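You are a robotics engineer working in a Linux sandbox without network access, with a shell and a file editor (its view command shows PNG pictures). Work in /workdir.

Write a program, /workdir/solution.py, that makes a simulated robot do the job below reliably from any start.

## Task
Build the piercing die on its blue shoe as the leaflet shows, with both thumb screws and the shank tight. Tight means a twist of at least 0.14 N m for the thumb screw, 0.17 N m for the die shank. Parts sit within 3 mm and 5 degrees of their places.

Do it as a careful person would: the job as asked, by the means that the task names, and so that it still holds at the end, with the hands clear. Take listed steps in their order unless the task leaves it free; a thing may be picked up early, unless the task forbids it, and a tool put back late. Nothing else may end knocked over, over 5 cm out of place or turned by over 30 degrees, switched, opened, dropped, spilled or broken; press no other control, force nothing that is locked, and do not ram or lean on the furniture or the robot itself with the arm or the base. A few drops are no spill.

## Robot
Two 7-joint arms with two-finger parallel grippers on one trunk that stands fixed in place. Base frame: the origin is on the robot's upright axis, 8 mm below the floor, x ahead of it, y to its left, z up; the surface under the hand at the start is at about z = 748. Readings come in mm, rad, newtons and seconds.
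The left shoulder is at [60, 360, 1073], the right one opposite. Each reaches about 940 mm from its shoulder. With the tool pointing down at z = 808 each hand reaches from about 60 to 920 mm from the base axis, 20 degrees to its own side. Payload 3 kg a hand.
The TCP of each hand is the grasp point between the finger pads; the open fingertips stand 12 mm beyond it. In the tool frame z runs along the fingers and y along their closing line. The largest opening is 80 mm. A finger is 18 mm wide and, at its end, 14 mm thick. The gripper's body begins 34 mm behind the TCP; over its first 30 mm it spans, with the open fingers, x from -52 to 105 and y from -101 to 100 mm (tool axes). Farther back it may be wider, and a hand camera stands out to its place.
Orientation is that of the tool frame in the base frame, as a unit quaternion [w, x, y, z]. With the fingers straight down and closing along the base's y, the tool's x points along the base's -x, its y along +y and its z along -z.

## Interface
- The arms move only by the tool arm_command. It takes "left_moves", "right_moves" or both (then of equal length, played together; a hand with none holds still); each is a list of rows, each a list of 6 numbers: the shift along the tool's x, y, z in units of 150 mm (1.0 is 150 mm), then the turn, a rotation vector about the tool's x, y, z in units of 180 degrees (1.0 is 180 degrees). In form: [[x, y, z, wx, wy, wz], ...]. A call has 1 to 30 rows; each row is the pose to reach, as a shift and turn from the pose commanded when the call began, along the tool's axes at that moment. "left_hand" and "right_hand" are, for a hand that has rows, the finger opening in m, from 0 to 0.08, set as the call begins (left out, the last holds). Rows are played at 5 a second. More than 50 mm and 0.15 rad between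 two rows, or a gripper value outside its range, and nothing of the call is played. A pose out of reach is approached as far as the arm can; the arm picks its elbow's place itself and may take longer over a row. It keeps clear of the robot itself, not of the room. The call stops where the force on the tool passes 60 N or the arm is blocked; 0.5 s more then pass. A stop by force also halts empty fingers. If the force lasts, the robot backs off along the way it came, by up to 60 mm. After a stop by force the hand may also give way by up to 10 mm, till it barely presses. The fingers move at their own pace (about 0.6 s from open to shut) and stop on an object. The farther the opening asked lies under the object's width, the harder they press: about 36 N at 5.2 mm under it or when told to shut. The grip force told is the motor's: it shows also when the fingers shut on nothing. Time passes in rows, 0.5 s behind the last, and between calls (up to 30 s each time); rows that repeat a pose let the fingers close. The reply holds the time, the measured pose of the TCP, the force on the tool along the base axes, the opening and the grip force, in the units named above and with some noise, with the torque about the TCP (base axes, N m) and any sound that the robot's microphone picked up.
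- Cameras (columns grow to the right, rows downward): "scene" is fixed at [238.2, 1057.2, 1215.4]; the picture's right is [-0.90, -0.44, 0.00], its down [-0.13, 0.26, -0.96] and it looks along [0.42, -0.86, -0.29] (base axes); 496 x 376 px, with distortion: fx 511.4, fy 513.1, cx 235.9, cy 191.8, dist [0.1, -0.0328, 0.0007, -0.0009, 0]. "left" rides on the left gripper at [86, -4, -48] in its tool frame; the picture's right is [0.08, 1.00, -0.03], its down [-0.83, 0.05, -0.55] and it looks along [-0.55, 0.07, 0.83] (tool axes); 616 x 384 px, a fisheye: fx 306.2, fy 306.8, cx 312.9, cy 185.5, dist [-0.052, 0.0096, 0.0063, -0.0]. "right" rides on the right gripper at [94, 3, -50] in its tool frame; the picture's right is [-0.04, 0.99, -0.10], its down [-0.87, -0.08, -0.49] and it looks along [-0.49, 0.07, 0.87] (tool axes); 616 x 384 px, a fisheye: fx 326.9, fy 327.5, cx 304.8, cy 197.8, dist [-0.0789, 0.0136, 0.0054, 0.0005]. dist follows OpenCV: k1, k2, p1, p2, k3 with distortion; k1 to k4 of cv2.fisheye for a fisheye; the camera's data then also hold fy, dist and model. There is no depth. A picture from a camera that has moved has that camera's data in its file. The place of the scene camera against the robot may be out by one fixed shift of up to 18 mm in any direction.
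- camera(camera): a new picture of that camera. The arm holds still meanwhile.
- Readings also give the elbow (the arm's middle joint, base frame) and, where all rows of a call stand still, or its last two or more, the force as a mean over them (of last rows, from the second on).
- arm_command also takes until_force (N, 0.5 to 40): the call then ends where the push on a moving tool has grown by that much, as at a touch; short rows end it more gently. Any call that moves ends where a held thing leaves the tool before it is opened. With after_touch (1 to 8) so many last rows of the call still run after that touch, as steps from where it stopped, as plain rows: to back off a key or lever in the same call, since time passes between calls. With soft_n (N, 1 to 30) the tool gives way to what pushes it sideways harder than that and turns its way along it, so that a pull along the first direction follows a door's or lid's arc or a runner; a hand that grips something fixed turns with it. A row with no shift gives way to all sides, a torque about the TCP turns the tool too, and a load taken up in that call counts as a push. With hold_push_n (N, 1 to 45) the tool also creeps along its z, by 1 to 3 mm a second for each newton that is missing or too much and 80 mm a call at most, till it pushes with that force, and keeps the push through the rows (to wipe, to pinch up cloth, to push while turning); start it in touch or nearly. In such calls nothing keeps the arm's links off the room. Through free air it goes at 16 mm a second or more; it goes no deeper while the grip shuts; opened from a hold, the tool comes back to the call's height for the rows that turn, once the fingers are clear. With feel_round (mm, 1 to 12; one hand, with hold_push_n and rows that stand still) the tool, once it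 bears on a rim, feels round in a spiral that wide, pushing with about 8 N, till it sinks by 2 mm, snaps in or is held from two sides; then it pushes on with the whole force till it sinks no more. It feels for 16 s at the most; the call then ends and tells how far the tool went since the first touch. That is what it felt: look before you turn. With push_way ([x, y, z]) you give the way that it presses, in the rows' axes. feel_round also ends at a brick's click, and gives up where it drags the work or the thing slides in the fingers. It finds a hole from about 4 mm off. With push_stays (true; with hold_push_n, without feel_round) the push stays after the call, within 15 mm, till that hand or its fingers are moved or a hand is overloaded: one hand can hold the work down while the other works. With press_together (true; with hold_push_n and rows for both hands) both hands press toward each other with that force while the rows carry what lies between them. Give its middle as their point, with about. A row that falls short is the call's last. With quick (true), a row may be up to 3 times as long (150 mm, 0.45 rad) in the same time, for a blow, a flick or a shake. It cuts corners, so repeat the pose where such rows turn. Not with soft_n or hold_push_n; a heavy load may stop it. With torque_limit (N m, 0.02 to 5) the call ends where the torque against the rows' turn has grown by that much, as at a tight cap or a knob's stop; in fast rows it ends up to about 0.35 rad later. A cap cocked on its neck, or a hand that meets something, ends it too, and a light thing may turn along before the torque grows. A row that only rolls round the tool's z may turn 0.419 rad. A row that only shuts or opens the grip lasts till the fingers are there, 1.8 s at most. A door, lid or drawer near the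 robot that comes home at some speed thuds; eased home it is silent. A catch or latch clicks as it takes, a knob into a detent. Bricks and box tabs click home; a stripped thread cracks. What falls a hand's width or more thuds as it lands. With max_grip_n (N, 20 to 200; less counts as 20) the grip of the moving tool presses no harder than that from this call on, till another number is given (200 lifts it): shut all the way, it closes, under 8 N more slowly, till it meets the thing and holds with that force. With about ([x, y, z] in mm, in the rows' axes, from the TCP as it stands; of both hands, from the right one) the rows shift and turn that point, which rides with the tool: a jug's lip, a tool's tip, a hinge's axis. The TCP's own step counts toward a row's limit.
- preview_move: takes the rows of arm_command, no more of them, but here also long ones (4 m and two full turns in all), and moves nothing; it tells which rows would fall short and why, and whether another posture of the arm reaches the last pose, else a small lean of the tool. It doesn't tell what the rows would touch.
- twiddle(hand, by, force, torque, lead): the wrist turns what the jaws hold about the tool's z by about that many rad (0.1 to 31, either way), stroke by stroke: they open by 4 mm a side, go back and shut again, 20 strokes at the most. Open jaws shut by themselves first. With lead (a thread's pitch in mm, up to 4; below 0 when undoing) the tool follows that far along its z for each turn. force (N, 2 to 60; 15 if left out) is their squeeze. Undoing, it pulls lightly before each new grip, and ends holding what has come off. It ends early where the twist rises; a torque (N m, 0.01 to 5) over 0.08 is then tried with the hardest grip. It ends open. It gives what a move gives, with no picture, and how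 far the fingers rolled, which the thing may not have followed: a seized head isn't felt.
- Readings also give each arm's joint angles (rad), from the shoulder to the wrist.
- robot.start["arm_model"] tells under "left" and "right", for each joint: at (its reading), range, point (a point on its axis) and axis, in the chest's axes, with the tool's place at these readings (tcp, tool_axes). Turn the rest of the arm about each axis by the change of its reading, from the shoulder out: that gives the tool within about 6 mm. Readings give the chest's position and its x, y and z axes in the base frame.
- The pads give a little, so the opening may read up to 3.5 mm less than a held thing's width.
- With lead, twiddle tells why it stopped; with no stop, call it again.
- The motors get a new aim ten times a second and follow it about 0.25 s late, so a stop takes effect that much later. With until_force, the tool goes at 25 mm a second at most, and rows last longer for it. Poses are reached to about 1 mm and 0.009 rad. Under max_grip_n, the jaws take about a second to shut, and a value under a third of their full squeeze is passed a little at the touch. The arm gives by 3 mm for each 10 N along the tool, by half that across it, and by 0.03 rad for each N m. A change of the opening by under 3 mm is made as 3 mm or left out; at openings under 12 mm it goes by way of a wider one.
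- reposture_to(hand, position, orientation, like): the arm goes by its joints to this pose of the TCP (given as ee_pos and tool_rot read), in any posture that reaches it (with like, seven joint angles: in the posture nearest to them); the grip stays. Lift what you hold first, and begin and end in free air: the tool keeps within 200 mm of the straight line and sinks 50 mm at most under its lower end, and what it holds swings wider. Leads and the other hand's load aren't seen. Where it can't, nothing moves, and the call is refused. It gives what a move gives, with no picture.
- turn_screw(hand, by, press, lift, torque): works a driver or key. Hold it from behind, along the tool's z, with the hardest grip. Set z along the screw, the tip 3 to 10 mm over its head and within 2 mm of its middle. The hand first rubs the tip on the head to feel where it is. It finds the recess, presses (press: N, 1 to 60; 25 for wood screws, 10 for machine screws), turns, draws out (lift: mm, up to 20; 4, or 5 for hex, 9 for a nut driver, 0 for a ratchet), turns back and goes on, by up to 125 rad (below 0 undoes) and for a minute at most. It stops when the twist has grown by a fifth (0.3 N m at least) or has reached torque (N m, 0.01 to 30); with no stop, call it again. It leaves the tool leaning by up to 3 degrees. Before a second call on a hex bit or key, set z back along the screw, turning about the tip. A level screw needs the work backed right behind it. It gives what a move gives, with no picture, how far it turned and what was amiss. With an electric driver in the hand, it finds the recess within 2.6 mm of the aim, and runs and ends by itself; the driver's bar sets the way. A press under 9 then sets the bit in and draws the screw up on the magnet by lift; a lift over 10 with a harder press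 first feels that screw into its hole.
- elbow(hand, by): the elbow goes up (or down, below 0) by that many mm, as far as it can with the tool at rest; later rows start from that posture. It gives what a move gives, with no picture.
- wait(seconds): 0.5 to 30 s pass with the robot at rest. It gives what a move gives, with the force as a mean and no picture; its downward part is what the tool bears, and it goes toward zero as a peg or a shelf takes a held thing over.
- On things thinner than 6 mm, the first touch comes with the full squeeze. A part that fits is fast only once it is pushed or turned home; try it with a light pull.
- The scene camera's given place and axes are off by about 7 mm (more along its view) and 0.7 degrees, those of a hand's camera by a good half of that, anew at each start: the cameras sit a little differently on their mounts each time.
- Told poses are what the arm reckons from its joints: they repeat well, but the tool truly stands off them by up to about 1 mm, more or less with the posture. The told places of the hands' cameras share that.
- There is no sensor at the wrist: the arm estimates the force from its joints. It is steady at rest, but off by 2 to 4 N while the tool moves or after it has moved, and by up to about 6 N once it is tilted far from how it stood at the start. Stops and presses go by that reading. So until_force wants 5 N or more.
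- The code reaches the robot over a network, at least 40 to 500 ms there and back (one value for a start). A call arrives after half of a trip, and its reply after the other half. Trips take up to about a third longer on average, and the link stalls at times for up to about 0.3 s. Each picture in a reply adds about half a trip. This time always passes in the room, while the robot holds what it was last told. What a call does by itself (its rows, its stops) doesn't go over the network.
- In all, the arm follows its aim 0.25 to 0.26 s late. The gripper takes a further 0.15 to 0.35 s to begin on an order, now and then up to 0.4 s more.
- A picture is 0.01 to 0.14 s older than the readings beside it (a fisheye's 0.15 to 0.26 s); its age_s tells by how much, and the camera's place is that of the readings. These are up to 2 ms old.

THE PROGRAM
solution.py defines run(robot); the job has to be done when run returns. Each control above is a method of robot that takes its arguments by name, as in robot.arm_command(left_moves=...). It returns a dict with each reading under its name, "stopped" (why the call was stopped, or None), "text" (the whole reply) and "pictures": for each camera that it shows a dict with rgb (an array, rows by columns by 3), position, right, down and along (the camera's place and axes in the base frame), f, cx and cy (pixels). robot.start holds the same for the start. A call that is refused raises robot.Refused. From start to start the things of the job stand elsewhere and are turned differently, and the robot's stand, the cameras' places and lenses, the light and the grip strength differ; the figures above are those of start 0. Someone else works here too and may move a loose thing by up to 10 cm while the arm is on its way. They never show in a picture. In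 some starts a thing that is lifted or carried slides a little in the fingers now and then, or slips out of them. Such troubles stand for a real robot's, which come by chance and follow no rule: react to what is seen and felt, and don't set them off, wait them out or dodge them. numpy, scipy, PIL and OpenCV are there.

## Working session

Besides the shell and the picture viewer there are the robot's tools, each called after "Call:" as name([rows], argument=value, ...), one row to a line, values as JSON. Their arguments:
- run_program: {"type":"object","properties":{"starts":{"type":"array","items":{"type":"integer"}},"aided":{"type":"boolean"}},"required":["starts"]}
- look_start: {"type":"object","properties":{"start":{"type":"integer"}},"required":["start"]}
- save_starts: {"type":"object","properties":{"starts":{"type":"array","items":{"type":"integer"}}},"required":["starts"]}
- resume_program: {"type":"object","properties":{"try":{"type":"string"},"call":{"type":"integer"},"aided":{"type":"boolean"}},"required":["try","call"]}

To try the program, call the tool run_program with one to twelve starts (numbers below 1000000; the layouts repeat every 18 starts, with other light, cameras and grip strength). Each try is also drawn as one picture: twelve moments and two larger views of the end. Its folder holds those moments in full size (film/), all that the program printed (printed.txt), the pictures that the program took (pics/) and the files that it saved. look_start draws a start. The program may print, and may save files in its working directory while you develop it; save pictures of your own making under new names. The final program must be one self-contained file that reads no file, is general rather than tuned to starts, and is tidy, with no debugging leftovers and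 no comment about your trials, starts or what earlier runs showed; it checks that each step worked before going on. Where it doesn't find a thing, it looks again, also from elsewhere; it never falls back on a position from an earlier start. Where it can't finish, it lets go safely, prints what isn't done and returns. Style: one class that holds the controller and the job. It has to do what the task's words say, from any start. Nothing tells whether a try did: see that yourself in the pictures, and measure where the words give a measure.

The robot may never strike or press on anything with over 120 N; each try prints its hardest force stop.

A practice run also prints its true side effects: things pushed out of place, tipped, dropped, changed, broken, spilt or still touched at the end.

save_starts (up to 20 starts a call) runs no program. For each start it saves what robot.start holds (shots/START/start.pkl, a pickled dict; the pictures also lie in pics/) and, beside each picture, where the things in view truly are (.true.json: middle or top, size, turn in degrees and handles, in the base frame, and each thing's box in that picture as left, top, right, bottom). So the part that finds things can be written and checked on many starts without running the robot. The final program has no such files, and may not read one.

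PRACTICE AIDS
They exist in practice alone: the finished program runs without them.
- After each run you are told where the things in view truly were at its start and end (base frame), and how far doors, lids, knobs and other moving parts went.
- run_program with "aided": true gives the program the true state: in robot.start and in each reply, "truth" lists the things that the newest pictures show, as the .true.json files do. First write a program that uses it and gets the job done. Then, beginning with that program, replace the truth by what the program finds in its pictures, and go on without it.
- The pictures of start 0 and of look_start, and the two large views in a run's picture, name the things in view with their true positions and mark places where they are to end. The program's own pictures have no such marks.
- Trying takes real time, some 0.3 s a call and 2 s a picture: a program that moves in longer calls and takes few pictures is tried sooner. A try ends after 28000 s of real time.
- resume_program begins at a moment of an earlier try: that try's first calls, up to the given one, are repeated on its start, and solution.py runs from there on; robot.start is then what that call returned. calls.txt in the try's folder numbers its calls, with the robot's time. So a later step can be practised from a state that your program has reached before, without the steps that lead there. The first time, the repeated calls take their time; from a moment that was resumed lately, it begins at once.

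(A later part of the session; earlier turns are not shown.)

```bash
cd /workdir; cat dev/t_slip.py; sed -n 32,66p dev/p3_fit.py; sed -n 84,102p dev/p2_vision.py; sed -n 153,183p dev/p2_vision.py; grep -E "(found|confirm) spring" runs/022_start{199,203}/log.txt | sed 's/runs.//; s/.log.txt//; s/ t[0-9]* r[0-9]*//; s/  */ /g' | cut -c1-70 | awk -F'[][]' '$2>1000'
```

```text
LAST = 99
_rng = np.random.default_rng()
_play, _pick = DieBuilder.play, DieBuilder.pick
P = {'post': 0.6, 'die plate': 0.5, 'punch': 0.5, 'dowel': 0.45}
def pick2(self, part, goal, plan):
    self.slip = int(_rng.integers(4, 26)) if not getattr(part, 'slipped', 0) and _rng.random() < P.get(part.kind, 0.4) else None
    _pick(self, part, goal, plan)
def play2(self, hand, poses, **options):
    part = self.held[hand]
    if part is not None and not options and getattr(self, 'slip', None) is not None:
        k = self.slip; self.slip -= len(poses)
        if self.slip < 0:
            self.slip = None; part.slipped = 1
            if k: _play(self, hand, poses[:k])
            _play(self, hand, poses[k:k + 4], **{hand + '_hand': (part.width + 8) / 1000})
            self.note('INJECT', part.kind, self.tool(hand)[:3, 3], placed(self.tool(hand), self.load_points(hand))[:, 2].min() - self.level)
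            self.set_gap(hand, 0); self.set_gap(hand, 0)
    return _play(self, hand, poses, **options)
DieBuilder.play, DieBuilder.pick = play2, pick2
DieBuilder.tighten = lambda self, seat: None
def run(robot):
    b = DieBuilder(Spy(robot))
    try:
        b.attempt(b.survey, tries=2); b.checkpoint('survey'); home = b.shoe.pose
        def guarded(step, *a):
            try:
                b.attempt(step, *a, tries=4); return True
            except (Failure, robot.Refused) as f:
                b.note('GIVEUP', f)
                with suppress(Failure): b.let_go()
                b.parts = [p for p in b.parts if p.pose is not None]
        guarded(b.bring_shoe_near) or guarded(b.bring_shoe_near)
        for seat in b.seats:
            if any(s.part is None and (s.kind == seat.base or (s.kind, seat.kind) in (('post', 'spring'), ('spring', 'punch plate'))) for s in b.seats) or not b.loose_parts(seat.kind): continue
            b.checkpoint(seat.kind); guarded(b.complete, seat)
        guarded(b.drag, b.shoe, home, 22, False)
    except Exception:
        b.note(traceback.format_exc())
    import resource; b.note('MEM', resource.getrusage(0).ru_maxrss // 1000)
def turned_outline(shape, eye):
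    """The same for a round part, seen from eye in its own frame."""
    pieces = []
    toward = unit(eye * (1, 1, 0))

    def ring(radius, z, side=None):
        ways = circle(1, int(20 + 2 * radius))
        pieces.extend((way * radius + UP * z, np.cross(UP, way), way) for way in ways
                      if side is None or side * (way @ toward - radius / (norm(eye[:2]) + 1e-6)) > 0)

    for i, (a, b, r, _) in enumerate(shape.steps):
        grazing = r / (norm(eye[:2]) + 1e-6)
        for s in (-1, 1) if grazing < 0.5 else ():
            way = toward * grazing + s * np.cross(UP, toward) * np.sqrt(1 - grazing ** 2)
            pieces += [(way * r + UP * z, UP, way) for z in span(a - 1, b + 1, 2)]
        for z, sign, j in ((a, 1, i - 1), (b, -1, i + 1)):
            beyond = shape.steps[j][2] if 0 <= j < len(shape.steps) else 0
            faces_eye, chamfer = sign * (eye[2] - z) > 0, min(shape.chamfer, r / 5)
            if faces_eye and not beyond:
                ring(r - chamfer, z, 1)
                ring(r - 0.1 * chamfer, z - 0.7 * sign * chamfer, -1)
                if shape.bore:
                    ring(shape.bore, z)
            elif beyond < r:
                ring(r - 0.4 * chamfer, z - 0.4 * sign * chamfer, -1 if faces_eye else 1)
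            elif beyond == r and sign > 0:
                ring(r, z, 1)
    points, tangent, outward = map(np.array, zip(*pieces))
    rays = points[:, None] + unit(eye - points)[:, None] * np.arange(2, 45.)[:, None]
    covered = np.zeros(len(points), bool)
    for a, b, r, _ in shape.steps:
        covered |= ((rays[..., 2] < a - 0.7) & (rays[..., 2] > b + 0.7) & (norm(rays[..., :2]) < r - 0.7)).any(1)
    return points[~covered], tangent[~covered], outward[~covered], np.ones((~covered).sum(), int)


def colours(view):
    """How much each pixel looks like each material, judged against the green bench."""
    tone = tones(view)
    r, b, light = np.moveaxis(tone - bench_tone(view, tone).astype(np.float32), 2, 0)
    red = ramp(r, 0.65, 0.85)
    yellow = ramp(-b, 0.1, 0.28) * ramp(r - b, 0.35, 0.55) * ramp(r, 0.1, 0.2) * (1 - red)
    plain = 1 - ramp(np.abs(r - b), 0.2, 0.32)
    grey = ramp(r + b, 0.1, 0.22) * plain
    bench = (1 - ramp(np.hypot(r, b), 0.08, 0.17)) * ramp(light, -1, -0.7)
    local = light - cv2.blur(light * bench, (61, 61)) / (cv2.blur(bench, (61, 61)) + 1e-3)
    return {'bench': bench, 'ground': bench, 'red': red, 'yellow': yellow,
            'blue': ramp(b - r, 0.2, 0.32), 'grey': grey, 'light': light,
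            'wood': ramp(r, 0.2, 0.3) * ramp(r - b, 0.25, 0.4) * (1 - ramp(-b, 0.5, 0.7)) * (1 - red),
            'steel': np.maximum(grey, plain * ramp(np.abs(local), 0.2, 0.4)),
            'black': ramp(-light, 0.35, 0.7) * ramp(r + b, 0, 0.15),
            'paper': grey * ramp(light, 0, 0.25)}


# ---------------------------------------------------------------------------- finding things

def stencil(kind, tilt, scale):
    """A thing seen from above: groups of (material, heights, points about its middle)."""
    if kind == 'leaflet':
        xs = np.linspace(-1, 1, 24) * (LEAFLET_HALF_WIDTH - 10)
        ends = np.array([-1, 1]) * (LEAFLET_HALF_WIDTH + 20)
        return [('paper', (6,), lattice(xs, [6 * LEAFLET_SLOPE])),
                ('paper', (70,), lattice(xs, [70 * LEAFLET_SLOPE])),
                ('around ground', (0,), np.vstack([lattice(xs, [-6]), lattice(ends, [0, 3, 6])]))]
    shape = SHAPES[kind]
    top = shape.length * scale
    if not shape.round:
        x, y = shape.size[:2] * scale / 2
        return [(shape.colour, (top,), rim(x - 4, y - 4, x / 6)),
                ('around ground', (0, top), rim(x + 5, y + 5, x / 6)),
                ('hole', (top,), np.vstack([circle(max(r - 3.5, 0), 4) + (u, v, 0)
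                                            for u, v, r in shape.holes * scale]))]
    radius = shape.radius * scale
    steps = [(a * scale, b * scale, r * scale, colour) for a, b, r, colour in shape.steps]
    if tilt != np.pi / 2:
        _, end, r, colour = steps[0]
        heights = (2, -end - 2) if tilt else (top + end + 2, top - 2)
        mirrors = colour == 'steel' and not tilt        # upright steel shows the ground in its flank
        return [(colour, heights[mirrors:], circle(0.7 * r, 12)), ('around ground', (0, top), circle(radius + 4, 16))]
    groups = [(colour, (radius,), lattice(top / 2 + span(a - 2, b + 2, 4), np.array([-1, 0, 1]) * max(r - 4, 0) * 0.7))
              for a, b, r, colour in steps if a - b > 7]
    around = [lattice(top / 2 + span(a - 3, b + 3, 5), (-r - 5, r + 5)) for a, b, r, _ in steps]
    around.append(lattice((-top / 2 - 6, top / 2 + 6), (-3, 0, 3)))
    return groups + [('around ground', (radius,), np.vstack(around))]


022_start199:[1323] found spring 0.272 [ 826.82 -339.81 743.52] 0.000
022_start199:[1336] found spring 0.697 [ 670.56 -386.97 788.69] 1.000
022_start199:[1336] confirm spring 0.837 [0.82 0.82] [ 670.59 -386.93 
022_start199:[1339] confirm spring 0.878 [0.9 0.88 0.81] [ 670.61 -386
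022_start199:[1362] confirm spring 0.319 [0.37 0.25] [ 826.04 -339.54 
022_start199:[1672] found spring 0.259 [ 835.33 -306.74 743.38] 0.000
022_start199:[1678] confirm spring 0.399 [0.38 0.42] [ 836.04 -305.88 
022_start199:[1686] found spring 0.298 [ 835.24 -307.63 743.32] 0.000
022_start199:[1692] confirm spring 0.375 [0.38 0.38] [ 836.23 -307.72 
022_start203:[1127] found spring 0.710 [616.92 30.11 802.72] 1.000
022_start203:[1127] confirm spring 0.651 [0.75 0.59] [616.96 30.06 802
022_start203:[1130] confirm spring 0.620 [0.62 0.64 0.59] [616.95 29.9
022_start203:[1174] found spring 0.404 [635.6 49.78 753.2 ] 0.000
022_start203:[1186] found spring 0.756 [ 695.13 -182.45 801.73] 1.000
022_start203:[1186] confirm spring 0.862 [0.82 0.88] [ 695.12 -182.43 
022_start203:[1189] confirm spring 0.828 [0.84 0.9 0.7 ] [ 695.13 -182
022_start203:[1217] found spring 0.276 [635.79 49.47 752.99] 0.000
022_start203:[1217] confirm spring 0.398 [0.39 0.41] [636.08 49.71 752
022_start203:[1252] found spring 0.344 [635.81 49.84 753.34] 0.000
022_start203:[1259] confirm spring 0.412 [0.45 0.38] [636.04 49.61 753
022_start203:[1267] found spring 0.278 [636.06 49.25 752.9 ] 0.000
022_start203:[1273] confirm spring 0.477 [0.41 0.55] [635.61 49.2 752.
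022_start203:[1308] found spring 0.386 [635.6 50.06 753.18] 0.000
022_start203:[1315] confirm spring 0.412 [0.46 0.37] [636.24 49.77 752
```

```bash
cd /workdir; ls; wc -l dev/*.py solution.py; cat final.sh build.sh
```

```text
__pycache__
build.sh
dev
final.sh
hard
lg
lgr
pics
runs
shots
solution.py
start0
tmp
    32 dev/base.py
    38 dev/ctl.py
    68 dev/debug.py
   122 dev/lib.py
   186 dev/p1_geometry.py
   245 dev/p2_vision.py
   278 dev/p3_fit.py
   359 dev/p4_arm.py
    82 dev/p5_look.py
   295 dev/p6_survey.py
   171 dev/p7_grip.py
   257 dev/p8_room.py
   323 dev/p9_job.py
    18 dev/sheet.py
    39 dev/t_cling.py
    17 dev/t_cling2.py
    31 dev/t_close.py
     7 dev/t_job.py
    15 dev/t_plumb.py
    18 dev/t_post.py
    39 dev/t_slip.py
    17 dev/t_survey.py
    32 dev/t_tw.py
  2157 solution.py
  4846 total
#!/bin/sh
cd /workdir && { cat dev/p[1-9]*.py | grep -v -E '^\s*self\.(note|checkpoint)\(|^        old = slab.pose$'; printf '\n\ndef run(robot):\n    DieBuilder(robot).run()\n'; } > solution.py
python -m py_compile solution.py && wc -l solution.py
#!/bin/sh
# usage: build.sh test_file [run_dir call]
cd /workdir && cat dev/p[1-9]*.py dev/debug.py dev/$1 > solution.py
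if [ -n "$2" ]; then python -c "
import base64,zlib,sys
print('RESUME =',base64.b64encode(zlib.compress(open('runs/$2/c/%04d.pkl'%$3,'rb').read())))" >> solution.py; fi
python -m py_compile solution.py && wc -l solution.py
```

```bash
cd /workdir; cat dev/p7_grip.py
```

```text
    # ------------------------------------------------------------------------ choosing a grip

    def fingertip_height(self, tools, gap):
        corners = lattice((-9, 9), (-gap / 2 - 14, gap / 2 + 14), (-7, FINGERTIP))
        return tools[..., 2, 3] + (tools[..., 2, :3] @ corners.T).min(-1)

    def is_handy(self, kind, tools, gap, floor):
        """Whether the fingers close about level, point down steeply enough and stay off a floor."""
        return ((np.abs(tools[..., 2, 1]) < (0.1 if SHAPES[kind].round else 0.6)) & (tools[..., 2, 2] < -0.58)
                & (self.fingertip_height(tools, gap) > floor + 1))

    def plan(self, part, start, goal, hands=HANDS, without=(), also=()):
        """The best hand and grip that serve both ends of a move; each end has a pose and a floor."""
        obstacles = self.obstacles([part, *without], also)
        lying = max(abs(end.pose[2, 2]) for end in (start, goal)) < 0.5
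        for grips in (square_grips, skew_grips)[:1 + lying]:
            plans = [self.plan_with(hand, part.kind, family, (start, goal), obstacles)
                     for hand, family in product(hands, grips(part.kind, self.scale))]
            if any(plans):
                return min(filter(None, plans), key=lambda plan: plan.cost)
        return None

    def plan_with(self, hand, kind, family, ends, obstacles):
        def best_of(group):
            """The few best grips of a group that are handy at both ends, by end and turn of the part."""
            tools = np.stack([end.pose @ turns @ group[0][:, None] for end in ends], 1)
            handy = self.is_handy(kind, tools, family.width, np.array([[end.floor] for end in ends]))
            best = np.flatnonzero(handy.any(2).all(1))[:GRIPS_PER_SLANT]
            return tools[best], handy[best], group[1][best]

        def with_room(end, i):
            poses = tools[i, end]
            return self.cheapest(strains[i, end], lambda j: self.crowding(hand, poses[j], bodies[end], obstacles))

        turns = symmetries(kind)
        bodies = hand_points(family.opening), hand_points(family.width + RELEASE_OPENING)
        tools, handy, costs = map(np.concatenate, zip(*map(best_of, family.groups)))
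        strains = np.where(handy, self.strain(hand, tools), np.inf)
        least = strains.min(2).sum(1)
        i, cost = self.cheapest(costs + least, lambda i: with_room(0, i)[1] + with_room(1, i)[1] - least[i])
        if i is None:
            return None
        pick, place = (tools[i, end, with_room(end, i)[0]] for end in (0, 1))
        return Record(hand=hand, width=family.width, opening=family.opening, pick=pick, place=place, cost=cost)

    # ------------------------------------------------------------------------ picking

    def landmarks(self, thing):
        """Points of a thing that a picture of it should show."""
        points = placed(thing.pose, np.vstack(solids(thing.kind, self.scale)))[::3]
        return points[points[:, 2] > points[:, 2].max() - 30]

    def stereo(self, hand, points, heights=(100, 125, 155, 190), **wishes):
        first = self.look(hand, points, heights=heights, **wishes)
        return [first, self.look(hand, points, heights=heights, beside=first, **wishes)]

    def inspect(self, hand, part, like=None):
        """Measures a loose part from close by; it is taken for lost where it is not seen."""
        views = self.stereo(hand, self.landmarks(part), like=like)
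        expected, least = part.pose, 0.45
        if not self.is_sunk(part):
            part.pose = None
            here = Record(area=around(expected[:3, 3], 130), floor=part.floor, ground=part.ground, thing=None)
            self.find_parts(views, [here], [part])
        if part.pose is None:
            part.pose, least = expected, 0.65
        if SHAPES[part.kind].plain and part.pose[:3, 2] @ expected[:3, 2] < -0.5:
            part.pose = tilted(part.kind, part.pose, self.scale, (np.pi, 0, 0))
        self.confirm(part, views, (3, 1.5, 0.7, 0.4), least)
        return views

    def is_sunk(self, part):
        """Whether a part stands in a hole."""
        return placed(part.pose, np.vstack(solids(part.kind, self.scale)))[:, 2].min() < part.floor - 5

    def in_rack(self, part):
        return part.pose[2, 2] > 0.99 and self.is_sunk(part)

    def confirm(self, part, views, windows, least=0.45):
        views = self.bare(views, self.landmarks(part)[:, 2].max(), part.ground, [part])
        result = self.fit_resting(views, part.kind, part.pose, part.floor - 1, windows)
        self.note('confirm', part.kind, result.support, np.array(result.supports), result.pose[:3, 3], result.pose[:3, 3] - part.pose[:3, 3])
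        part.pose = result.pose
        if result.support < least or result.supports[-1] < 0.35:
            part.last, part.pose = part.pose[:3, 3], None
            raise Failure(f'the {part.kind} is no longer where it was')

    def pick(self, part, goal, plan):
        """Takes a part with a grip that suits its goal and lifts it clear."""
        hand = plan.hand
        views = self.inspect(hand, part, plan.pick)
        plan = self.plan(part, part, goal, [hand])
        if plan is None:
            raise Failure(f'no grip serves the {part.kind} as it lies')
        width = part.width = plan.width
        part.grip = np.linalg.inv(plan.pick) @ part.pose
        self.note('plan', part.kind, hand, plan.cost, part.grip[:3, 3], plan.pick[:3, 2], plan.place[:3, 2])
        rise = self.landmarks(part)[:, 2].max() - self.fingertip_height(plan.pick, width)
        self.reach(hand, shifted(plan.pick, (rise + 25) * UP))
        self.confirm(part, views + [self.picture(hand)], (1.5, 0.7, 0.4))
        self.set_gap(hand, plan.opening)
        for height, tolerance in ((rise + 3, 1), (0, 0.6)):
            self.settle(hand, part.grip[:3, 3], part.pose[:3, 3] + height * UP, tolerance)
            if placed(self.tool(hand), part.grip[:3, 3])[2] > part.pose[2, 3] + height + 1.5:
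                raise Failure(f'the fingers met something over the {part.kind}')
        part.grip[[0, 2], 3] = (np.linalg.inv(self.tool(hand)) @ part.pose)[[0, 2], 3]
        self.set_gap(hand, 0)
        self.note('grip', self.gap(hand), width, part.grip[:3, 3], self.force(hand))
        if not width - 4 < self.gap(hand) < plan.opening - PICK_OPENING + 1:
            self.set_gap(hand, plan.opening)
            raise Failure(f'the fingers did not get the {part.kind}')
        self.held[hand] = part
        self.shift(hand, 35 * UP, step=8)

    def release(self, hand):
        """Lets a part go and rises. A slab can cling to a pad, so the fingers then feel for it."""
        part, self.held[hand] = self.held[hand], None
        self.set_gap(hand, max(part.width, self.gap(hand)) + RELEASE_OPENING)
        self.rise(hand)
        if not SHAPES[part.kind].round:
            self.set_gap(hand, 0)
            if self.gap(hand) > part.width - 6:
                self.held[hand] = part
                raise Failure(f'the {part.kind} clings to a finger')
        self.set_gap(hand, 80)

    def rise(self, hand):
        """Goes up until there is room for the open hand."""
        body, obstacles = np.vstack([hand_points(40), hand_points(80), self.load_points(hand)]), self.obstacles()
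        rises = (rise for rise in range(40, 160, 10)
                 if self.clearance(hand, shifted(self.tool(hand), rise * UP), body, obstacles) > 14)
        self.shift(hand, (self.tool(hand)[2, 3] + next(rises, 160) - self.aim[hand][2, 3]) * UP, step=15)

    def withdraw(self, hand):
        self.rise(hand)
        if self.held[hand] is None:
            self.set_gap(hand, 80)

    def place_pose(self, hand, goal):
        """The best pose of the tool that puts the held part at a goal."""
        part = self.held[hand]
        tools = goal.pose @ symmetries(part.kind) @ np.linalg.inv(part.grip)
        gap = part.width + RELEASE_OPENING
        handy = self.is_handy(part.kind, tools, gap, goal.floor - 1.5)
        return self.choose_pose([hand], tools, gap, np.where(handy, 0, np.inf))[1]

    def carry_over(self, hand, goal, height):
        for _ in range(4):
            if self.travel(hand, shifted(self.place_pose(hand, goal), height * UP)):
                return
        raise Failure(f'the {hand} arm does not get the {self.held[hand].kind} to its place')

    def measure_grip(self, hand, view):
        """Corrects how the held part sits in the fingers, by the least slide that explains a picture."""
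        part = self.held[hand]
        view = Record(**{**vars(view), 'free': np.ones_like(view.free)})

        def fitted(down, turn, freedom):
            pose = shifted(view.tool @ frame(rotation([0, turn, 0])) @ part.grip, -down * UP)
            spread = np.array([2 * freedom, 0.4, 2 * freedom, 0.003, 0.06 * freedom, 0.005, 0])
            result = fit([view], part.kind, pose, self.scale, view.tool, spread, (1.5, 0.7, 0.4))
            result.merit = result.support - 0.015 * abs(down) - 0.6 * abs(turn)
            return result

        expected = fitted(0, 0, 0.15)
        slid = max((fitted(down, turn, 1) for down, turn in product((0, 3, 6, -3), (0, 0.1, -0.1, 0.2, -0.2))),
                   key=lambda result: result.merit)
        self.note('in hand', part.kind, expected.support, slid.support, (np.linalg.inv(view.tool) @ slid.pose)[:3, 3] - part.grip[:3, 3], np.degrees(rotvec(view.tool[:3, :3].T @ slid.pose[:3, :3] @ part.grip[:3, :3].T))[1])
        if slid.merit > max(expected.support + 0.25, 0.55):
            part.grip = np.linalg.inv(view.tool) @ slid.pose
```

```bash
cd /workdir; cat dev/p8_room.py
```

```text
    # ------------------------------------------------------------------------ making room

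    def free_spots(self, part, keep_clear=(), tilts=None):
        """Places on the bench that have room for a part: the two handiest for each way it can rest."""
        shape, here, middle = SHAPES[part.kind], part.pose[:3, 3], self.shoe.pose[1, 3]
        across = span(min(here[1], middle - 400), max(here[1], middle + 420), 15)
        grid = lattice(span(440, 830, 15), across, [self.level])
        obstacles = self.obstacles([part], keep_clear)
        to_tall = plan_distance(grid, obstacles[obstacles[:, 6] > self.level + 45]).min(1)
        strains = {hand: np.minimum(self.strain(hand, frame(DOWN, grid)), 3) for hand in HANDS}
        handy = strains[self.nearer_hand(here)] + norm(grid - here) / 400 - ramp(to_tall, 40, 140)
        spots, body = [], np.vstack(solids(part.kind, self.scale))[::3]
        if not shape.round:
            body = np.vstack([body, np.unique(body * (1, 0, 0), axis=0)])
        for tilt in tilts or steady_tilts(part.kind):
            for yaw in np.radians(range(0, 360, 45) if tilt else [0] if shape.round else range(0, 180, 45)):
                room = np.min([np.minimum(plan_distance(grid + point, obstacles).min(1), self.inland(grid + point) - 15)
                               for point in placed(resting_pose(part.kind, tilt, self.scale, 0, 0, 0, yaw), body)], 0)
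                costs = np.where(room > 12, handy + 2 * (1 - ramp(room, 12, 50)), np.inf)
                for i in {costs.argmin(), (costs + sum(strains.values())).argmin()} if room.max() > 12 else ():
                    pose = resting_pose(part.kind, tilt, self.scale, *grid[i], yaw)
                    spots.append(Record(pose=pose, floor=self.level))
        return spots

    def stopover(self, part, goal, keep_clear=()):
        """The best place to put a part down on its way to a goal, with the plan that takes it there."""
        best = None
        for spot in self.free_spots(part, keep_clear):
            there = self.plan(part, part, spot)
            onward = there and self.plan(part, spot, goal or spot)
            if onward and (best is None or there.cost + onward.cost < best.cost):
                best = Record(spot=spot, plan=there, cost=there.cost + onward.cost, onward=onward.cost)
        return best

    def set_down(self, hand, spot):
        part = self.held[hand]
        self.carry_over(hand, spot, 25)
        if not self.lower(hand, 40):
            raise Failure(f'the {part.kind} does not come to rest on the bench')
        part.pose, part.floor, part.ground = spot.pose, self.level, []
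        self.note('set down', part.kind, spot.pose[:3, 3], placed(self.tool(hand), part.grip[:3, 3]) - spot.pose[:3, 3])
        self.release(hand)

    def put_aside(self, hand):
        """Puts down what a hand holds, in any way that its grip allows."""
        part = self.held[hand]
        spots = self.free_spots(part) + self.free_spots(part, tilts=[0])
        for spot in spots + [Record(pose=spot.pose, floor=spot.floor - 10) for spot in spots]:
            with suppress(Failure):
                if self.held[hand] is not None:
                    self.set_down(hand, spot)
        if self.held[hand] is not None:
            raise Failure(f'there is no place to put the {part.kind} down')

    def relay(self, part, stopover):
        self.pick(part, stopover.spot, stopover.plan)
        self.set_down(stopover.plan.hand, stopover.spot)

    def locate(self, hand, slab):
        """Finds a slab on the bench anew, near where it was, keeping the hand above all that it carries."""
        top = max(thing.pose[2, 3] for thing in self.joined(slab))
        for heights in ((150, 185, 220, 250), (250, 290)):
            if self.recognise(slab, self.stereo(hand, self.landmarks(slab), heights, above=top + 15)):
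                return
        raise Failure(f'the {slab.kind} is not found')

    def recognise(self, slab, views):
        old = slab.pose
        for pose in self.likely_poses(slab, views):
            self.carry_along(slab, pose)
            if self.measure_slab(slab, views, (7, 4, 2, 1, 0.5)):
                self.note('located', slab.kind, slab.pose[:3, 3] - old[:3, 3], np.degrees(wrap(heading(slab.pose[:3, 0]) - heading(old[:3, 0]))))
                return True
        return False

    def joined(self, slab):
        """A slab and all that moves with it."""
        die = [self.shoe, *(seat.part for seat in self.seats if seat.part)]
        rack = [self.block, *(part for part in self.loose_parts() if part.pose is not None and self.in_rack(part))]
        return next(group for group in (die, rack, [slab]) if any(slab is thing for thing in group))

    def carry_along(self, slab, pose):
        motion = pose @ np.linalg.inv(slab.pose)
        for thing in self.joined(slab):
            thing.pose, thing.missed = motion @ thing.pose, False

    def touch_pose(self, slab, hands=HANDS):
        """The hand, pose and opening with which the fingertips stand just over a slab's top."""
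        length, width = SHAPES[slab.kind].size[:2] * self.scale
        gap = max(width - 40, 0)
        options = lattice(np.linspace(-0.5, 0.5, 5) * (length - width), np.radians(np.arange(0, 360, 10)),
                          np.radians(np.arange(-50, 51, 5)))
        rots = np.array([attitude(yaw, lean) for _, yaw, lean in options])
        tips = np.c_[-9 * np.sign(rots[:, 2, 0].round(6)), np.zeros(len(rots)), np.full(len(rots), FINGERTIP)]
        tools = frame(rots, placed(slab.pose, options * (1, 0, 0) + 8 * UP) - np.einsum('nij,nj->ni', rots, tips))
        return *self.choose_pose(hands, tools, gap, np.abs(options) @ (0.012, 0, 1.5)), gap

    def rub(self, slab, way):
        """Draws a slab along way, in its own axes, with the fingertips pressed on its top."""
        force, stroke = (39, 45) if slab is self.shoe else (16, 90)     # on the heavy shoe they may slip
        step = slab.pose[:3, :3] @ unit(way) * min(norm(way) + 5, stroke)
        hand, tool, gap = self.touch_pose(slab)
        self.note('rub', hand, tool[:3, 3], tool[:3, 2], step)
        self.reach(hand, shifted(tool, 12 * UP))
        self.set_gap(hand, gap)
        if self.lower(hand, 25):
            self.bear_down(hand, force)
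            self.shift(hand, step, step=3)
            self.note('rubbed', self.force(hand))
        self.withdraw(hand)
        self.blend_aim(hand)
        return hand, step

    def outline(self, slab):
        return placed(slab.pose, rim(*SHAPES[slab.kind].size[:2] * self.scale / 2, 15))

    def shove(self, slab, axis, way, turn):
        """Moves a slab about along way, in its own axes, and turns it a little, by pushing one of its sides."""
        half = SHAPES[slab.kind].size[:2] * self.scale / 2
        normal = np.sign(way[axis]) * np.eye(3)[axis]
        askew = np.clip(way * (normal == 0) / abs(way[axis]), -SHOVE_SKEW, SHOVE_SKEW)
        ahead, step = (slab.pose[:3, :3] @ v for v in (normal, min(abs(way[axis]) + 2, 70) * (normal + askew)))
        fixtures = [row for thing in (self.block, self.leaflet) for row in prisms(thing.kind, thing.pose, self.scale)]
        if plan_distance(self.outline(slab) + step, fixtures).min() < 6:
            raise Failure(f'the way of the {slab.kind} is barred')
        if axis == 1 and abs(way[0]) > 15:      # what a push from the side has left is made up by steering
            turn = np.clip(wrap(heading(way) - heading(normal)), turn - 0.2, turn + 0.2)
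        leans = np.radians(np.arange(-55, 46, 2.5))
        edge = placed(slab.pose, -(half[axis] + 2) * normal)
        contacts = edge - 7 * UP + 7 * np.outer(np.tan(np.minimum(leans, 0)), ahead)
        rots = np.array([attitude(heading(ahead), lean) for lean in leans])
        tools = frame(rots, contacts) @ frame(pos=(9, 0, -FINGERTIP))
        tools, gap = np.vstack([tools, tools @ frame(spin(np.pi))]), np.clip(2 * half[1 - axis] - 42, 0, 80)
        given_way = prisms(slab.kind, shifted(slab.pose, 10 * ahead), self.scale)
        hand, tool = self.choose_pose(HANDS, tools, gap, np.tile(np.abs(leans), 2), step, [slab], given_way)
        self.note('shove', hand, axis, way, tool[:3, 3], tool[:3, 2], tool[:3, 0])
        self.reach(hand, shifted(tool, 35 * UP - 5 * ahead))
        self.set_gap(hand, gap)
        if self.lower(hand, 35):
            self.unreached[hand].append(tool)
        else:
            end = frame(spin(np.clip(turn, -norm(step) / 400, norm(step) / 400)), edge + step) @ shifted(tool, -edge)
            self.move(hand, shifted(tool, 2 * ahead), shifted(end, 2 * ahead), step=4, until_force=40)
            self.note('shoved', self.force(hand))
            self.shift(hand, -10 * ahead)
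        self.withdraw(hand)
        return hand, step

    def drag(self, slab, target, tolerance, rubbing):
        """Slides a slab to a target pose: by its top while it follows straight, else by pushing its sides."""
        hand, expected = self.nearer_hand(slab.pose[:3, 3]), 0
        for _ in range(18):
            before = slab.pose[:3, 3]
            self.locate(hand, slab)
            left = np.linalg.inv(slab.pose) @ target
            way, turn = left[:3, 3] * (1, 1, 0), heading(left[:3, 0])
            rubbing = rubbing and norm(slab.pose[:3, 3] - before) >= 0.5 * expected and abs(turn) < 0.12
            needed = np.abs(way[:2]) > (8 + 0.1 * abs(way[1]), 8)
            ways = [partial(self.shove, slab, axis, way, turn) for axis in np.flatnonzero(needed)]
            ways.insert(0 if rubbing else len(ways), partial(self.rub, slab, way))
            for push in ways if norm(way) > tolerance else ():
                with suppress(Failure):
                    self.note('push', push.func.__name__, push.args[1:3])
                    hand, step = push()
                    expected = norm(step)
                    break
            else:
                break
        self.note('SLID', slab.kind, way, np.degrees(turn))
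        if norm(way) > tolerance + 22:
            raise Failure(f'the {slab.kind} does not slide to its place')

    def remoteness(self, points):
        """For each hand, a cost of working at points; it grows with the lean that they call for."""
        distance = np.array([norm(points[..., :2] - self.shoulder[hand][:2]) for hand in HANDS])
        return (np.maximum(distance - 755, 0) / 35) ** 2

    def slide(self, slab, shifts, costs, surcharge=lambda i: 0):
        """Slides a slab by the best one of some shifts, after clearing its way of loose parts."""
        outline = self.outline(slab)
        swept = [outline + share * shifts[:, None] for share in np.linspace(0.1, 1, 10)]

        def comes_near(thing, margin):
            rows = prisms(thing.kind, thing.pose, self.scale)[:4]
            nearest = np.min([plan_distance(stage, rows).min((1, 2)) for stage in swept], 0)
            return nearest < min(margin, plan_distance(outline, rows).min() - 3)

        costs = costs + norm(shifts) / 40 + 100 * (self.inland(swept[-1]).min(1) < min(30, self.inland(outline).min()))
        fixtures = [thing for thing in (self.shoe, self.block, self.leaflet) if thing is not slab]
        costs += 100 * sum(comes_near(thing, 35) for thing in fixtures)
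        crossed = [(part, comes_near(part, 18)) for part in self.loose_parts() if part is not slab]
        best, _ = self.cheapest(costs + 2.5 * sum(near for _, near in crossed), surcharge)
        if best is None:
            raise Failure(f'there is no way to slide the {slab.kind}')
        self.note('site', slab.kind, shifts[best], slab.pose[:3, 3] + shifts[best])
        lane = [row[:5] + (20, row[6]) for share in np.linspace(0, 1, 6)
                for row in prisms(slab.kind, shifted(slab.pose, share * shifts[best]), self.scale)]
        self.clear_away([part for part, near in crossed if near[best]], lane)
        if norm(shifts[best]) > 12:
            self.drag(slab, shifted(slab.pose, shifts[best]), 12, True)

    def clear_away(self, parts, area):
        for part in sorted(parts, key=lambda part: -part.pose[2, 3]):
            stopover = self.stopover(part, None, area)
            if stopover is None:
                self.free_up(part)
                raise Failure(f'the {part.kind} is still in the way')
            self.relay(part, stopover)

    def free_up(self, part):
        """Makes room for gripping a part: a slab is slid, and the neighbours of a round part are put aside."""
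        if not SHAPES[part.kind].round:
            shifts = lattice(np.arange(-260, 61, 20), np.arange(-200, 201, 20))

            def grip_cost(i):
                spot = Record(pose=shifted(part.pose, shifts[i]), floor=self.level)
                plan = self.plan(part, spot, spot)
                return plan.cost - 1 if plan else np.inf

            remote = self.remoteness(part.pose[:3, 3] + shifts).min(0)
            return self.slide(part, shifts, np.where(norm(shifts) > 25, remote, np.inf), grip_cost)
        others = [other for other in self.loose_parts() if other is not part]
        plan = self.plan(part, part, part, without=others)
        if plan is None:
            raise Failure(f'no hand gets at the {part.kind}')
        body = hand_points(plan.opening)
        self.clear_away([other for other in others if other.pose[2, 3] > part.pose[2, 3] and self.clearance(
            plan.hand, plan.pick, body, np.array(prisms(other.kind, other.pose, self.scale))) < 8],
                        [(*part.pose[:2, 3], 0, 0, 0, 170, self.level)])

    def bring_shoe_near(self):
        """Slides the shoe to where the hands get each part to its seat with the least ado."""
        shifts = lattice(np.arange(-240, 41, 10), np.arange(-200, 201, 10))
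        sideways, forward, _ = np.abs(shifts @ self.shoe.pose[:3, :3]).T
        costs = 4 * ramp(sideways - SHOVE_SKEW * forward, 15, 45)
        for part in self.loose_parts():
            places = [(*seat.place, 0) for seat in self.seats if seat.kind == part.kind]
            seats = placed(self.shoe.pose, np.array(places) * self.scale) + shifts[:, None]
            at_seats, at_part = self.remoteness(seats), self.remoteness(part.pose[:3, 3])
            at_part = np.where(at_part > 7, 100, at_part)[:, None] * (at_part > at_part.min())[:, None]
            direct = (at_seats.max(2) * (1 if SHAPES[part.kind].round else 3) + at_part).min(0)
            costs += np.minimum(direct, 15 if self.in_rack(part) else 4)
            costs += 100 * (at_seats.min(0).max(1) > 0.6) * (part.kind not in ('post', 'spring'))
            if part.kind == 'screw':
                for post in self.loose_parts('post'):
                    costs += 10 * (1 - ramp(norm((seats - post.pose[:3, 3])[..., :2]).min(1), 120, 140))
        self.slide(self.shoe, shifts, costs)

    def fetch_from_behind(self):
        """Brings forward the parts that the arms would hardly get at once the die has grown."""
        def hampered(part):
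            now, later = (self.plan(part, part, part, without=posts, also=rows) for rows in ((), die))
            return later is None or later.cost > max(now.cost + 0.1, 3.5)

        die, posts = prisms('top plate', shifted(self.shoe.pose, 115 * UP), self.scale), self.loose_parts('post')
        self.clear_away([part for part in self.loose_parts() if not self.in_rack(part) and hampered(part)], die)
```

```bash
cd /workdir; cat dev/p1_geometry.py dev/p5_look.py
```

```text
"""Builds the piercing die D-33 with two arms, their hand cameras and their sense of force.

Lengths are in mm and angles in rad. A thing's frame lies in the middle of its upper face or
end, with z pointing out of it. The sizes below are nominal: one common scale is measured on
the shoe.
"""
from contextlib import suppress
from functools import cache, partial, reduce
from itertools import product
from types import SimpleNamespace as Record

import cv2
import numpy as np
from scipy.optimize import least_squares, linprog
from scipy.spatial.transform import Rotation

# ---------------------------------------------------------------------------- the parts

POST_SEATS = [(-60, 0), (60, 0)]
DOWEL_SEATS = [(-29, -16), (29, 16)]
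SCREW_SEATS = [(-29, 16), (29, -16)]
PUNCH_SEATS = [(-9.5, 0), (9.5, 0)]
STOP_SEAT = (0, 39)
LABEL = np.array([(x, y, 0) for x in range(-26, 27, 2) for y in (-47, -42, -37)])     # at the shoe's front
PIN_SLOTS = [(x, -30) for x in (-70.5, -23.5, 23.5, 70.5)]     # in the wooden block
SLOTS = {'dowel': PIN_SLOTS, 'punch': PIN_SLOTS, 'post': [(-60.5, 20), (-5.5, 20)]}
SLOT_DEPTH = 20


def bores(seats, diameter):
    return [(x, y, diameter / 2) for x, y in seats]


def slab(size, colour, holes):
    return Record(round=False, plain=False, size=np.array(size, float), length=size[2], colour=colour,
                  holes=np.array(holes, float))


def turned(*steps, bore=0., chamfer=0.8):
    """A round part: from its top down, the (length, diameter, colour) of each step."""
    ends = np.cumsum([0] + [step[0] for step in steps])
    return Record(round=True, length=ends[-1], radius=steps[0][1] / 2, bore=bore / 2, chamfer=chamfer,
                  colour=steps[0][2], plain=len(steps) == 1,
                  steps=[(-a, -b, s[1] / 2, s[2]) for a, b, s in zip(ends, ends[1:], steps)])


CORNER_HOLES = bores(DOWEL_SEATS, 8.4) + bores(SCREW_SEATS, 7)
SHAPES = {
    'shoe': slab((190, 100, 24), 'blue', bores(POST_SEATS, 16) + bores(SCREW_SEATS, 6.4)
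                 + bores(DOWEL_SEATS + [STOP_SEAT], 8)),
    'block': slab((190, 200, 24), 'wood', bores([(-70.5, -75), (-23.5, -75), (59.5, 20)], 6.4)
                  + bores([(23.5, -75)], 9)),
    'die plate': slab((80, 52, 16), 'grey', CORNER_HOLES + bores(PUNCH_SEATS, 15.3)),
    'stripper': slab((80, 52, 11), 'grey', CORNER_HOLES + bores(PUNCH_SEATS, 9)),
    'punch plate': slab((156, 44, 14), 'grey', bores(POST_SEATS, 16.6) + bores(PUNCH_SEATS, 11.4)),
    'top plate': slab((156, 44, 12), 'blue', bores(POST_SEATS, 16.6) + bores([(0, 0)], 7.2)),
    'dowel': turned((41, 8, 'steel')),
    'post': turned((118, 16, 'steel'), chamfer=1.2),
    'punch': turned((4, 11, 'black'), (34, 8, 'black'), (8, 6, 'black'), chamfer=0.3),
    'button': turned((16, 15, 'yellow'), bore=6),
    'stop pin': turned((16, 14, 'red'), (22, 8, 'steel')),
    'spring': turned((64, 27, 'yellow'), bore=19, chamfer=0.3),
    'screw': turned((12, 22, 'yellow'), (5, 10, 'yellow'), (33, 5.4, 'steel')),
    'shank': turned((20, 25, 'steel'), (6, 25, 'black'), (14, 25, 'steel'), (17, 5.4, 'steel'), chamfer=1.5),
}

# The leaflet's steps: the part, its seats and the slab that they are measured from; then, over
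# that slab, the height of the seated part's top, the height at which its foot meets the guiding
# hole or pin, and how far short of its seat the fingers may have to let go of it.
STEPS = [
    ('dowel', DOWEL_SEATS, 'shoe', 29, 0, 0),
    ('die plate', [(0, 0)], 'shoe', 16, 29, 0),
    ('button', PUNCH_SEATS, 'die plate', 0, 0, 9),
    ('stop pin', [STOP_SEAT], 'shoe', 26, 0, 0),
    ('stripper', [(0, 0)], 'die plate', 11, 13, 0),
    ('screw', SCREW_SEATS, 'stripper', 17, 0, 12),
    ('post', POST_SEATS, 'shoe', 98, 0, 0),
    ('spring', POST_SEATS, 'shoe', 64, 98, 8),
    ('punch plate', [(0, 0)], 'shoe', 78, 98, 0),
    ('punch', PUNCH_SEATS, 'punch plate', 0, 0, 12),
    ('top plate', [(0, 0)], 'punch plate', 12, 20, 2),
    ('shank', [(0, 0)], 'top plate', 40, 0, 5),
]
TIGHT = {'screw': 0.14, 'shank': 0.17}     # N m
THREAD_PITCH = 1.
SEARCH_ORDER = [('punch plate', 'top plate'), ('die plate', 'stripper'), ('spring',), ('post',), ('screw',),
                ('stop pin',), ('shank',), ('button',), ('punch',), ('dowel',)]
BENCH_LEVEL = 745.              # roughly
WORK_AREA = (400, -680), (1120, 680)
LEAFLET_HALF_WIDTH = 215
LEAFLET_SLOPE = 0.42            # how far the leaflet leans back for each mm of height

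# ---------------------------------------------------------------------------- geometry

HANDS = ('left', 'right')
OTHER = {'left': 'right', 'right': 'left'}
SIDE = {'left': 1, 'right': -1}
UP = np.array([0., 0., 1.])
DOWN = np.diag([-1., 1., -1.])  # the tool with its fingers straight down
FINGERTIP = 12.                 # how far the fingertips stand beyond the TCP


def rotation(vector):
    return Rotation.from_rotvec(vector).as_matrix()


def rotvec(matrix):
    return Rotation.from_matrix(matrix).as_rotvec()


def spin(angle):
    return rotation(np.multiply.outer(angle, UP))


def attitude(yaw, lean=0., roll=0.):
    """The tool facing yaw, with its fingers leaned that way (camera down) and rolled sideways."""
    return spin(yaw) @ rotation([0, -lean, 0]) @ rotation([roll, 0, 0]) @ DOWN


def wrap(angle):
    return (angle + np.pi) % (2 * np.pi) - np.pi


def norm(v):
    return np.linalg.norm(v, axis=-1)


def unit(v):
    return v / np.maximum(norm(v), 1e-9)[..., None]


def heading(v):
    return np.arctan2(v[..., 1], v[..., 0])


def ramp(x, low, high):
    return np.clip((x - low) / (high - low), 0, 1)


def frame(rot=np.eye(3), pos=(0, 0, 0)):
    """A pose, or a stack of poses, as 4 x 4 matrices."""
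    pose = np.zeros(np.broadcast_shapes(np.shape(rot)[:-2], np.shape(pos)[:-1]) + (4, 4))
    pose[..., :3, :3], pose[..., :3, 3], pose[..., 3, 3] = rot, pos, 1
    return pose


def shifted(pose, shift):
    return frame(pose[..., :3, :3], pose[..., :3, 3] + shift)


def placed(pose, points):
    return np.asarray(points, float) @ pose[:3, :3].T + pose[:3, 3]


def circle(radius, count, z=0.):
    a = np.arange(count) * 2 * np.pi / count
    return np.c_[radius * np.cos(a), radius * np.sin(a), np.full(count, z)]


def lattice(xs, ys, zs=(0.,)):
    return np.array(list(product(xs, ys, zs)), float).reshape(-1, 3)


def span(low, high, step):
    return np.linspace(low, high, int(np.ceil(abs(high - low) / step)) + 1)


def around(point, reach):
    return point[:2] - reach, point[:2] + reach


def rim(half_x, half_y, step, z=0.):
    return np.vstack([lattice(span(-half_x, half_x, step), (-half_y, half_y), [z]),
                      lattice((-half_x, half_x), span(-half_y, half_y, step)[1:-1], [z])])


def hand_boxes(gap):
    """The hand as boxes (x range, y range, z range) in the tool frame, pads first."""
    g = gap / 2
    finger = [((-9, 9), (g, g + 14), (-7, FINGERTIP)), ((-10, 10), (g + 8, g + 19), (-15, -7)),
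              ((-11, 11), (g + 10, g + 26), (-34, -15))]
    boxes = [(x, sorted((s * y[0], s * y[1])), z) for x, y, z in finger for s in (1, -1)]
    return boxes + [((-22, 22), (-102, 102), (-50, -34)), ((-32, 32), (-104, 104), (-110, -50)),
                    ((-53, -22), (-17, 17), (-82, -45)), ((32, 80), (-10, 10), (-100, -66)),
                    ((74, 112), (-20, 20), (-86, -46))]

    # ------------------------------------------------------------------------ looking

    def free_part(self, view, height=None, without=()):
        """The mask of a view less what the hand holds and what stands higher than height."""
        mask = view.free.copy()
        part = self.held[view.hand]
        if part is not None and not any(part is other for other in without):
            for solid in solids(part.kind, self.scale):
                blank_out(mask, project(view, placed(view.tool @ part.grip, solid)), 8)
        for x, y, yaw, half_x, half_y, rounding, top in self.obstacles(without) if height else ():
            if top > height + 2 and half_x < LEAFLET_HALF_WIDTH:
                ring = (rim(half_x, half_y, 30)[:, None] + circle(rounding, 8)).reshape(-1, 3)
                corners = np.vstack([placed(frame(spin(yaw), (x, y, z)), ring) for z in (height, top)])
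                ahead = unit(corners - view.camera[:3, 3]) @ view.camera[:3, 2] > 0.3
                if ahead.any():
                    blank_out(mask, project(view, corners[ahead]), 2)
        return mask

    def bare(self, views, height, ground, without=()):
        """Views in which only what lies unknown on a ground stands out."""
        def one(view):
            free, colours = self.free_part(view, height, without), dict(view.colours)
            if height < self.shoe.pose[2, 3] + 2:
                blank_out(free, project(view, placed(self.shoe.pose, LABEL * self.scale)), 4)
            colours['ground'] = np.max([colours[name] for name in ('bench', *ground)], axis=0)
            colours['yellow'] = colours['yellow'] * (1 - colours['wood'] * ('wood' in ground))
            colours['steel'] = colours['steel'] * (0.3 if 'grey' in ground else 1)
            return Record(**{**vars(view), 'free': free, 'colours': colours})

        return [one(view) for view in views]

    def viewpoint(self, hand, points, heights=(125, 160, 200), unlike=(), like=None, beside=None, room=14, above=0.):
        """A pose from which the hand's camera sees points well, and otherwise than the views unlike."""
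        view = self.latest[hand]
        mount = np.linalg.inv(view.tool) @ view.camera
        blind = free_of_hand(view, self.gap(hand))
        sample_view = Record(**{**vars(view), 'free': blind})
        free = cv2.erode(self.free_part(sample_view), np.ones((15, 15)), borderValue=0)
        middle = points.mean(0)
        offsets = np.vstack([circle(r, n, z) for r, n in ((0, 1), (45, 6), (90, 10), (140, 12), (210, 12))
                             for z in heights])
        like = self.aim[hand] if like is None else like
        rots = np.array([attitude(yaw, lean) for lean in np.radians([-30, -15, 0, 15])
                         for yaw in heading(-like[:3, 0]) + np.radians(np.arange(0, 360, 20))])
        tools = frame(rots[:, None], middle + offsets - (rots @ mount[:3, 3])[:, None]).reshape(-1, 4, 4)
        tools = tools[np.isfinite(self.strain(hand, tools))]
        cameras = tools @ mount
        rays = (points - cameras[:, None, :3, 3]) @ cameras[:, :3, :3]
        hidden = 1 - sample(free, to_pixels(view, rays)).mean(1)
        sight, bearing = cameras[:, :3, 3] - middle, unit(rays.mean(1))
        costs = (0.5 * self.strain(hand, tools) + 8 * hidden + norm(sight) / 150 + 3 * (1 - unit(sight)[:, 2])
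                 + 0.5 * (1 - bearing[:, 2]) + 0.5 * norm(tools[:, :3, 2] - like[:3, 2])
                 + (0.15 if unlike else 0.5) * np.abs(self.twist(hand, tools) - self.twist(hand, like)))
        if unlike:
            costs -= 1.5 * np.min([0.7 * norm(tools[:, :3, 0] - old.tool[:3, 0])
                                   + norm(tools[:, :3, 2] - old.tool[:3, 2])
                                   + norm(unit(sight) - unit(old.camera[:3, 3] - middle))
                                   + norm(bearing - unit(placed(np.linalg.inv(old.camera), middle)))
                                   for old in unlike], axis=0)
        if beside is not None:
            costs += 4 * np.maximum(0.65 - norm(unit(sight) - unit(beside.camera[:3, 3] - middle)), 0)
        obstacles = self.obstacles()
        body = np.vstack([hand_points(self.gap(hand)), self.load_points(hand)])

        def surcharge(i):
            if (self.clearance(hand, tools[i], body, obstacles) < room
                    or placed(tools[i], body)[:, 2].min() < max(above, self.safe_height())):
                return np.inf
            lines = points[:, None] + (cameras[i, :3, 3] - points)[:, None] * np.linspace(0.08, 0.8, 16)[:, None]
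            blocked = (plan_distance(lines, obstacles) < 1) & (lines[..., 2, None] < obstacles[:, 6])
            return 2 * blocked.any((1, 2)).mean()

        best, _ = self.cheapest(costs, surcharge)
        if best is None:
            raise Failure(f'the {hand} camera cannot be brought over {middle.round()}')
        return tools[best]

    def look(self, hand, points, **wishes):
        for _ in range(3):
            if self.travel(hand, self.viewpoint(hand, points, **wishes)):
                return self.picture(hand)
        raise Failure(f'the {hand} arm does not bring its camera over {points.mean(0).round()}')
```

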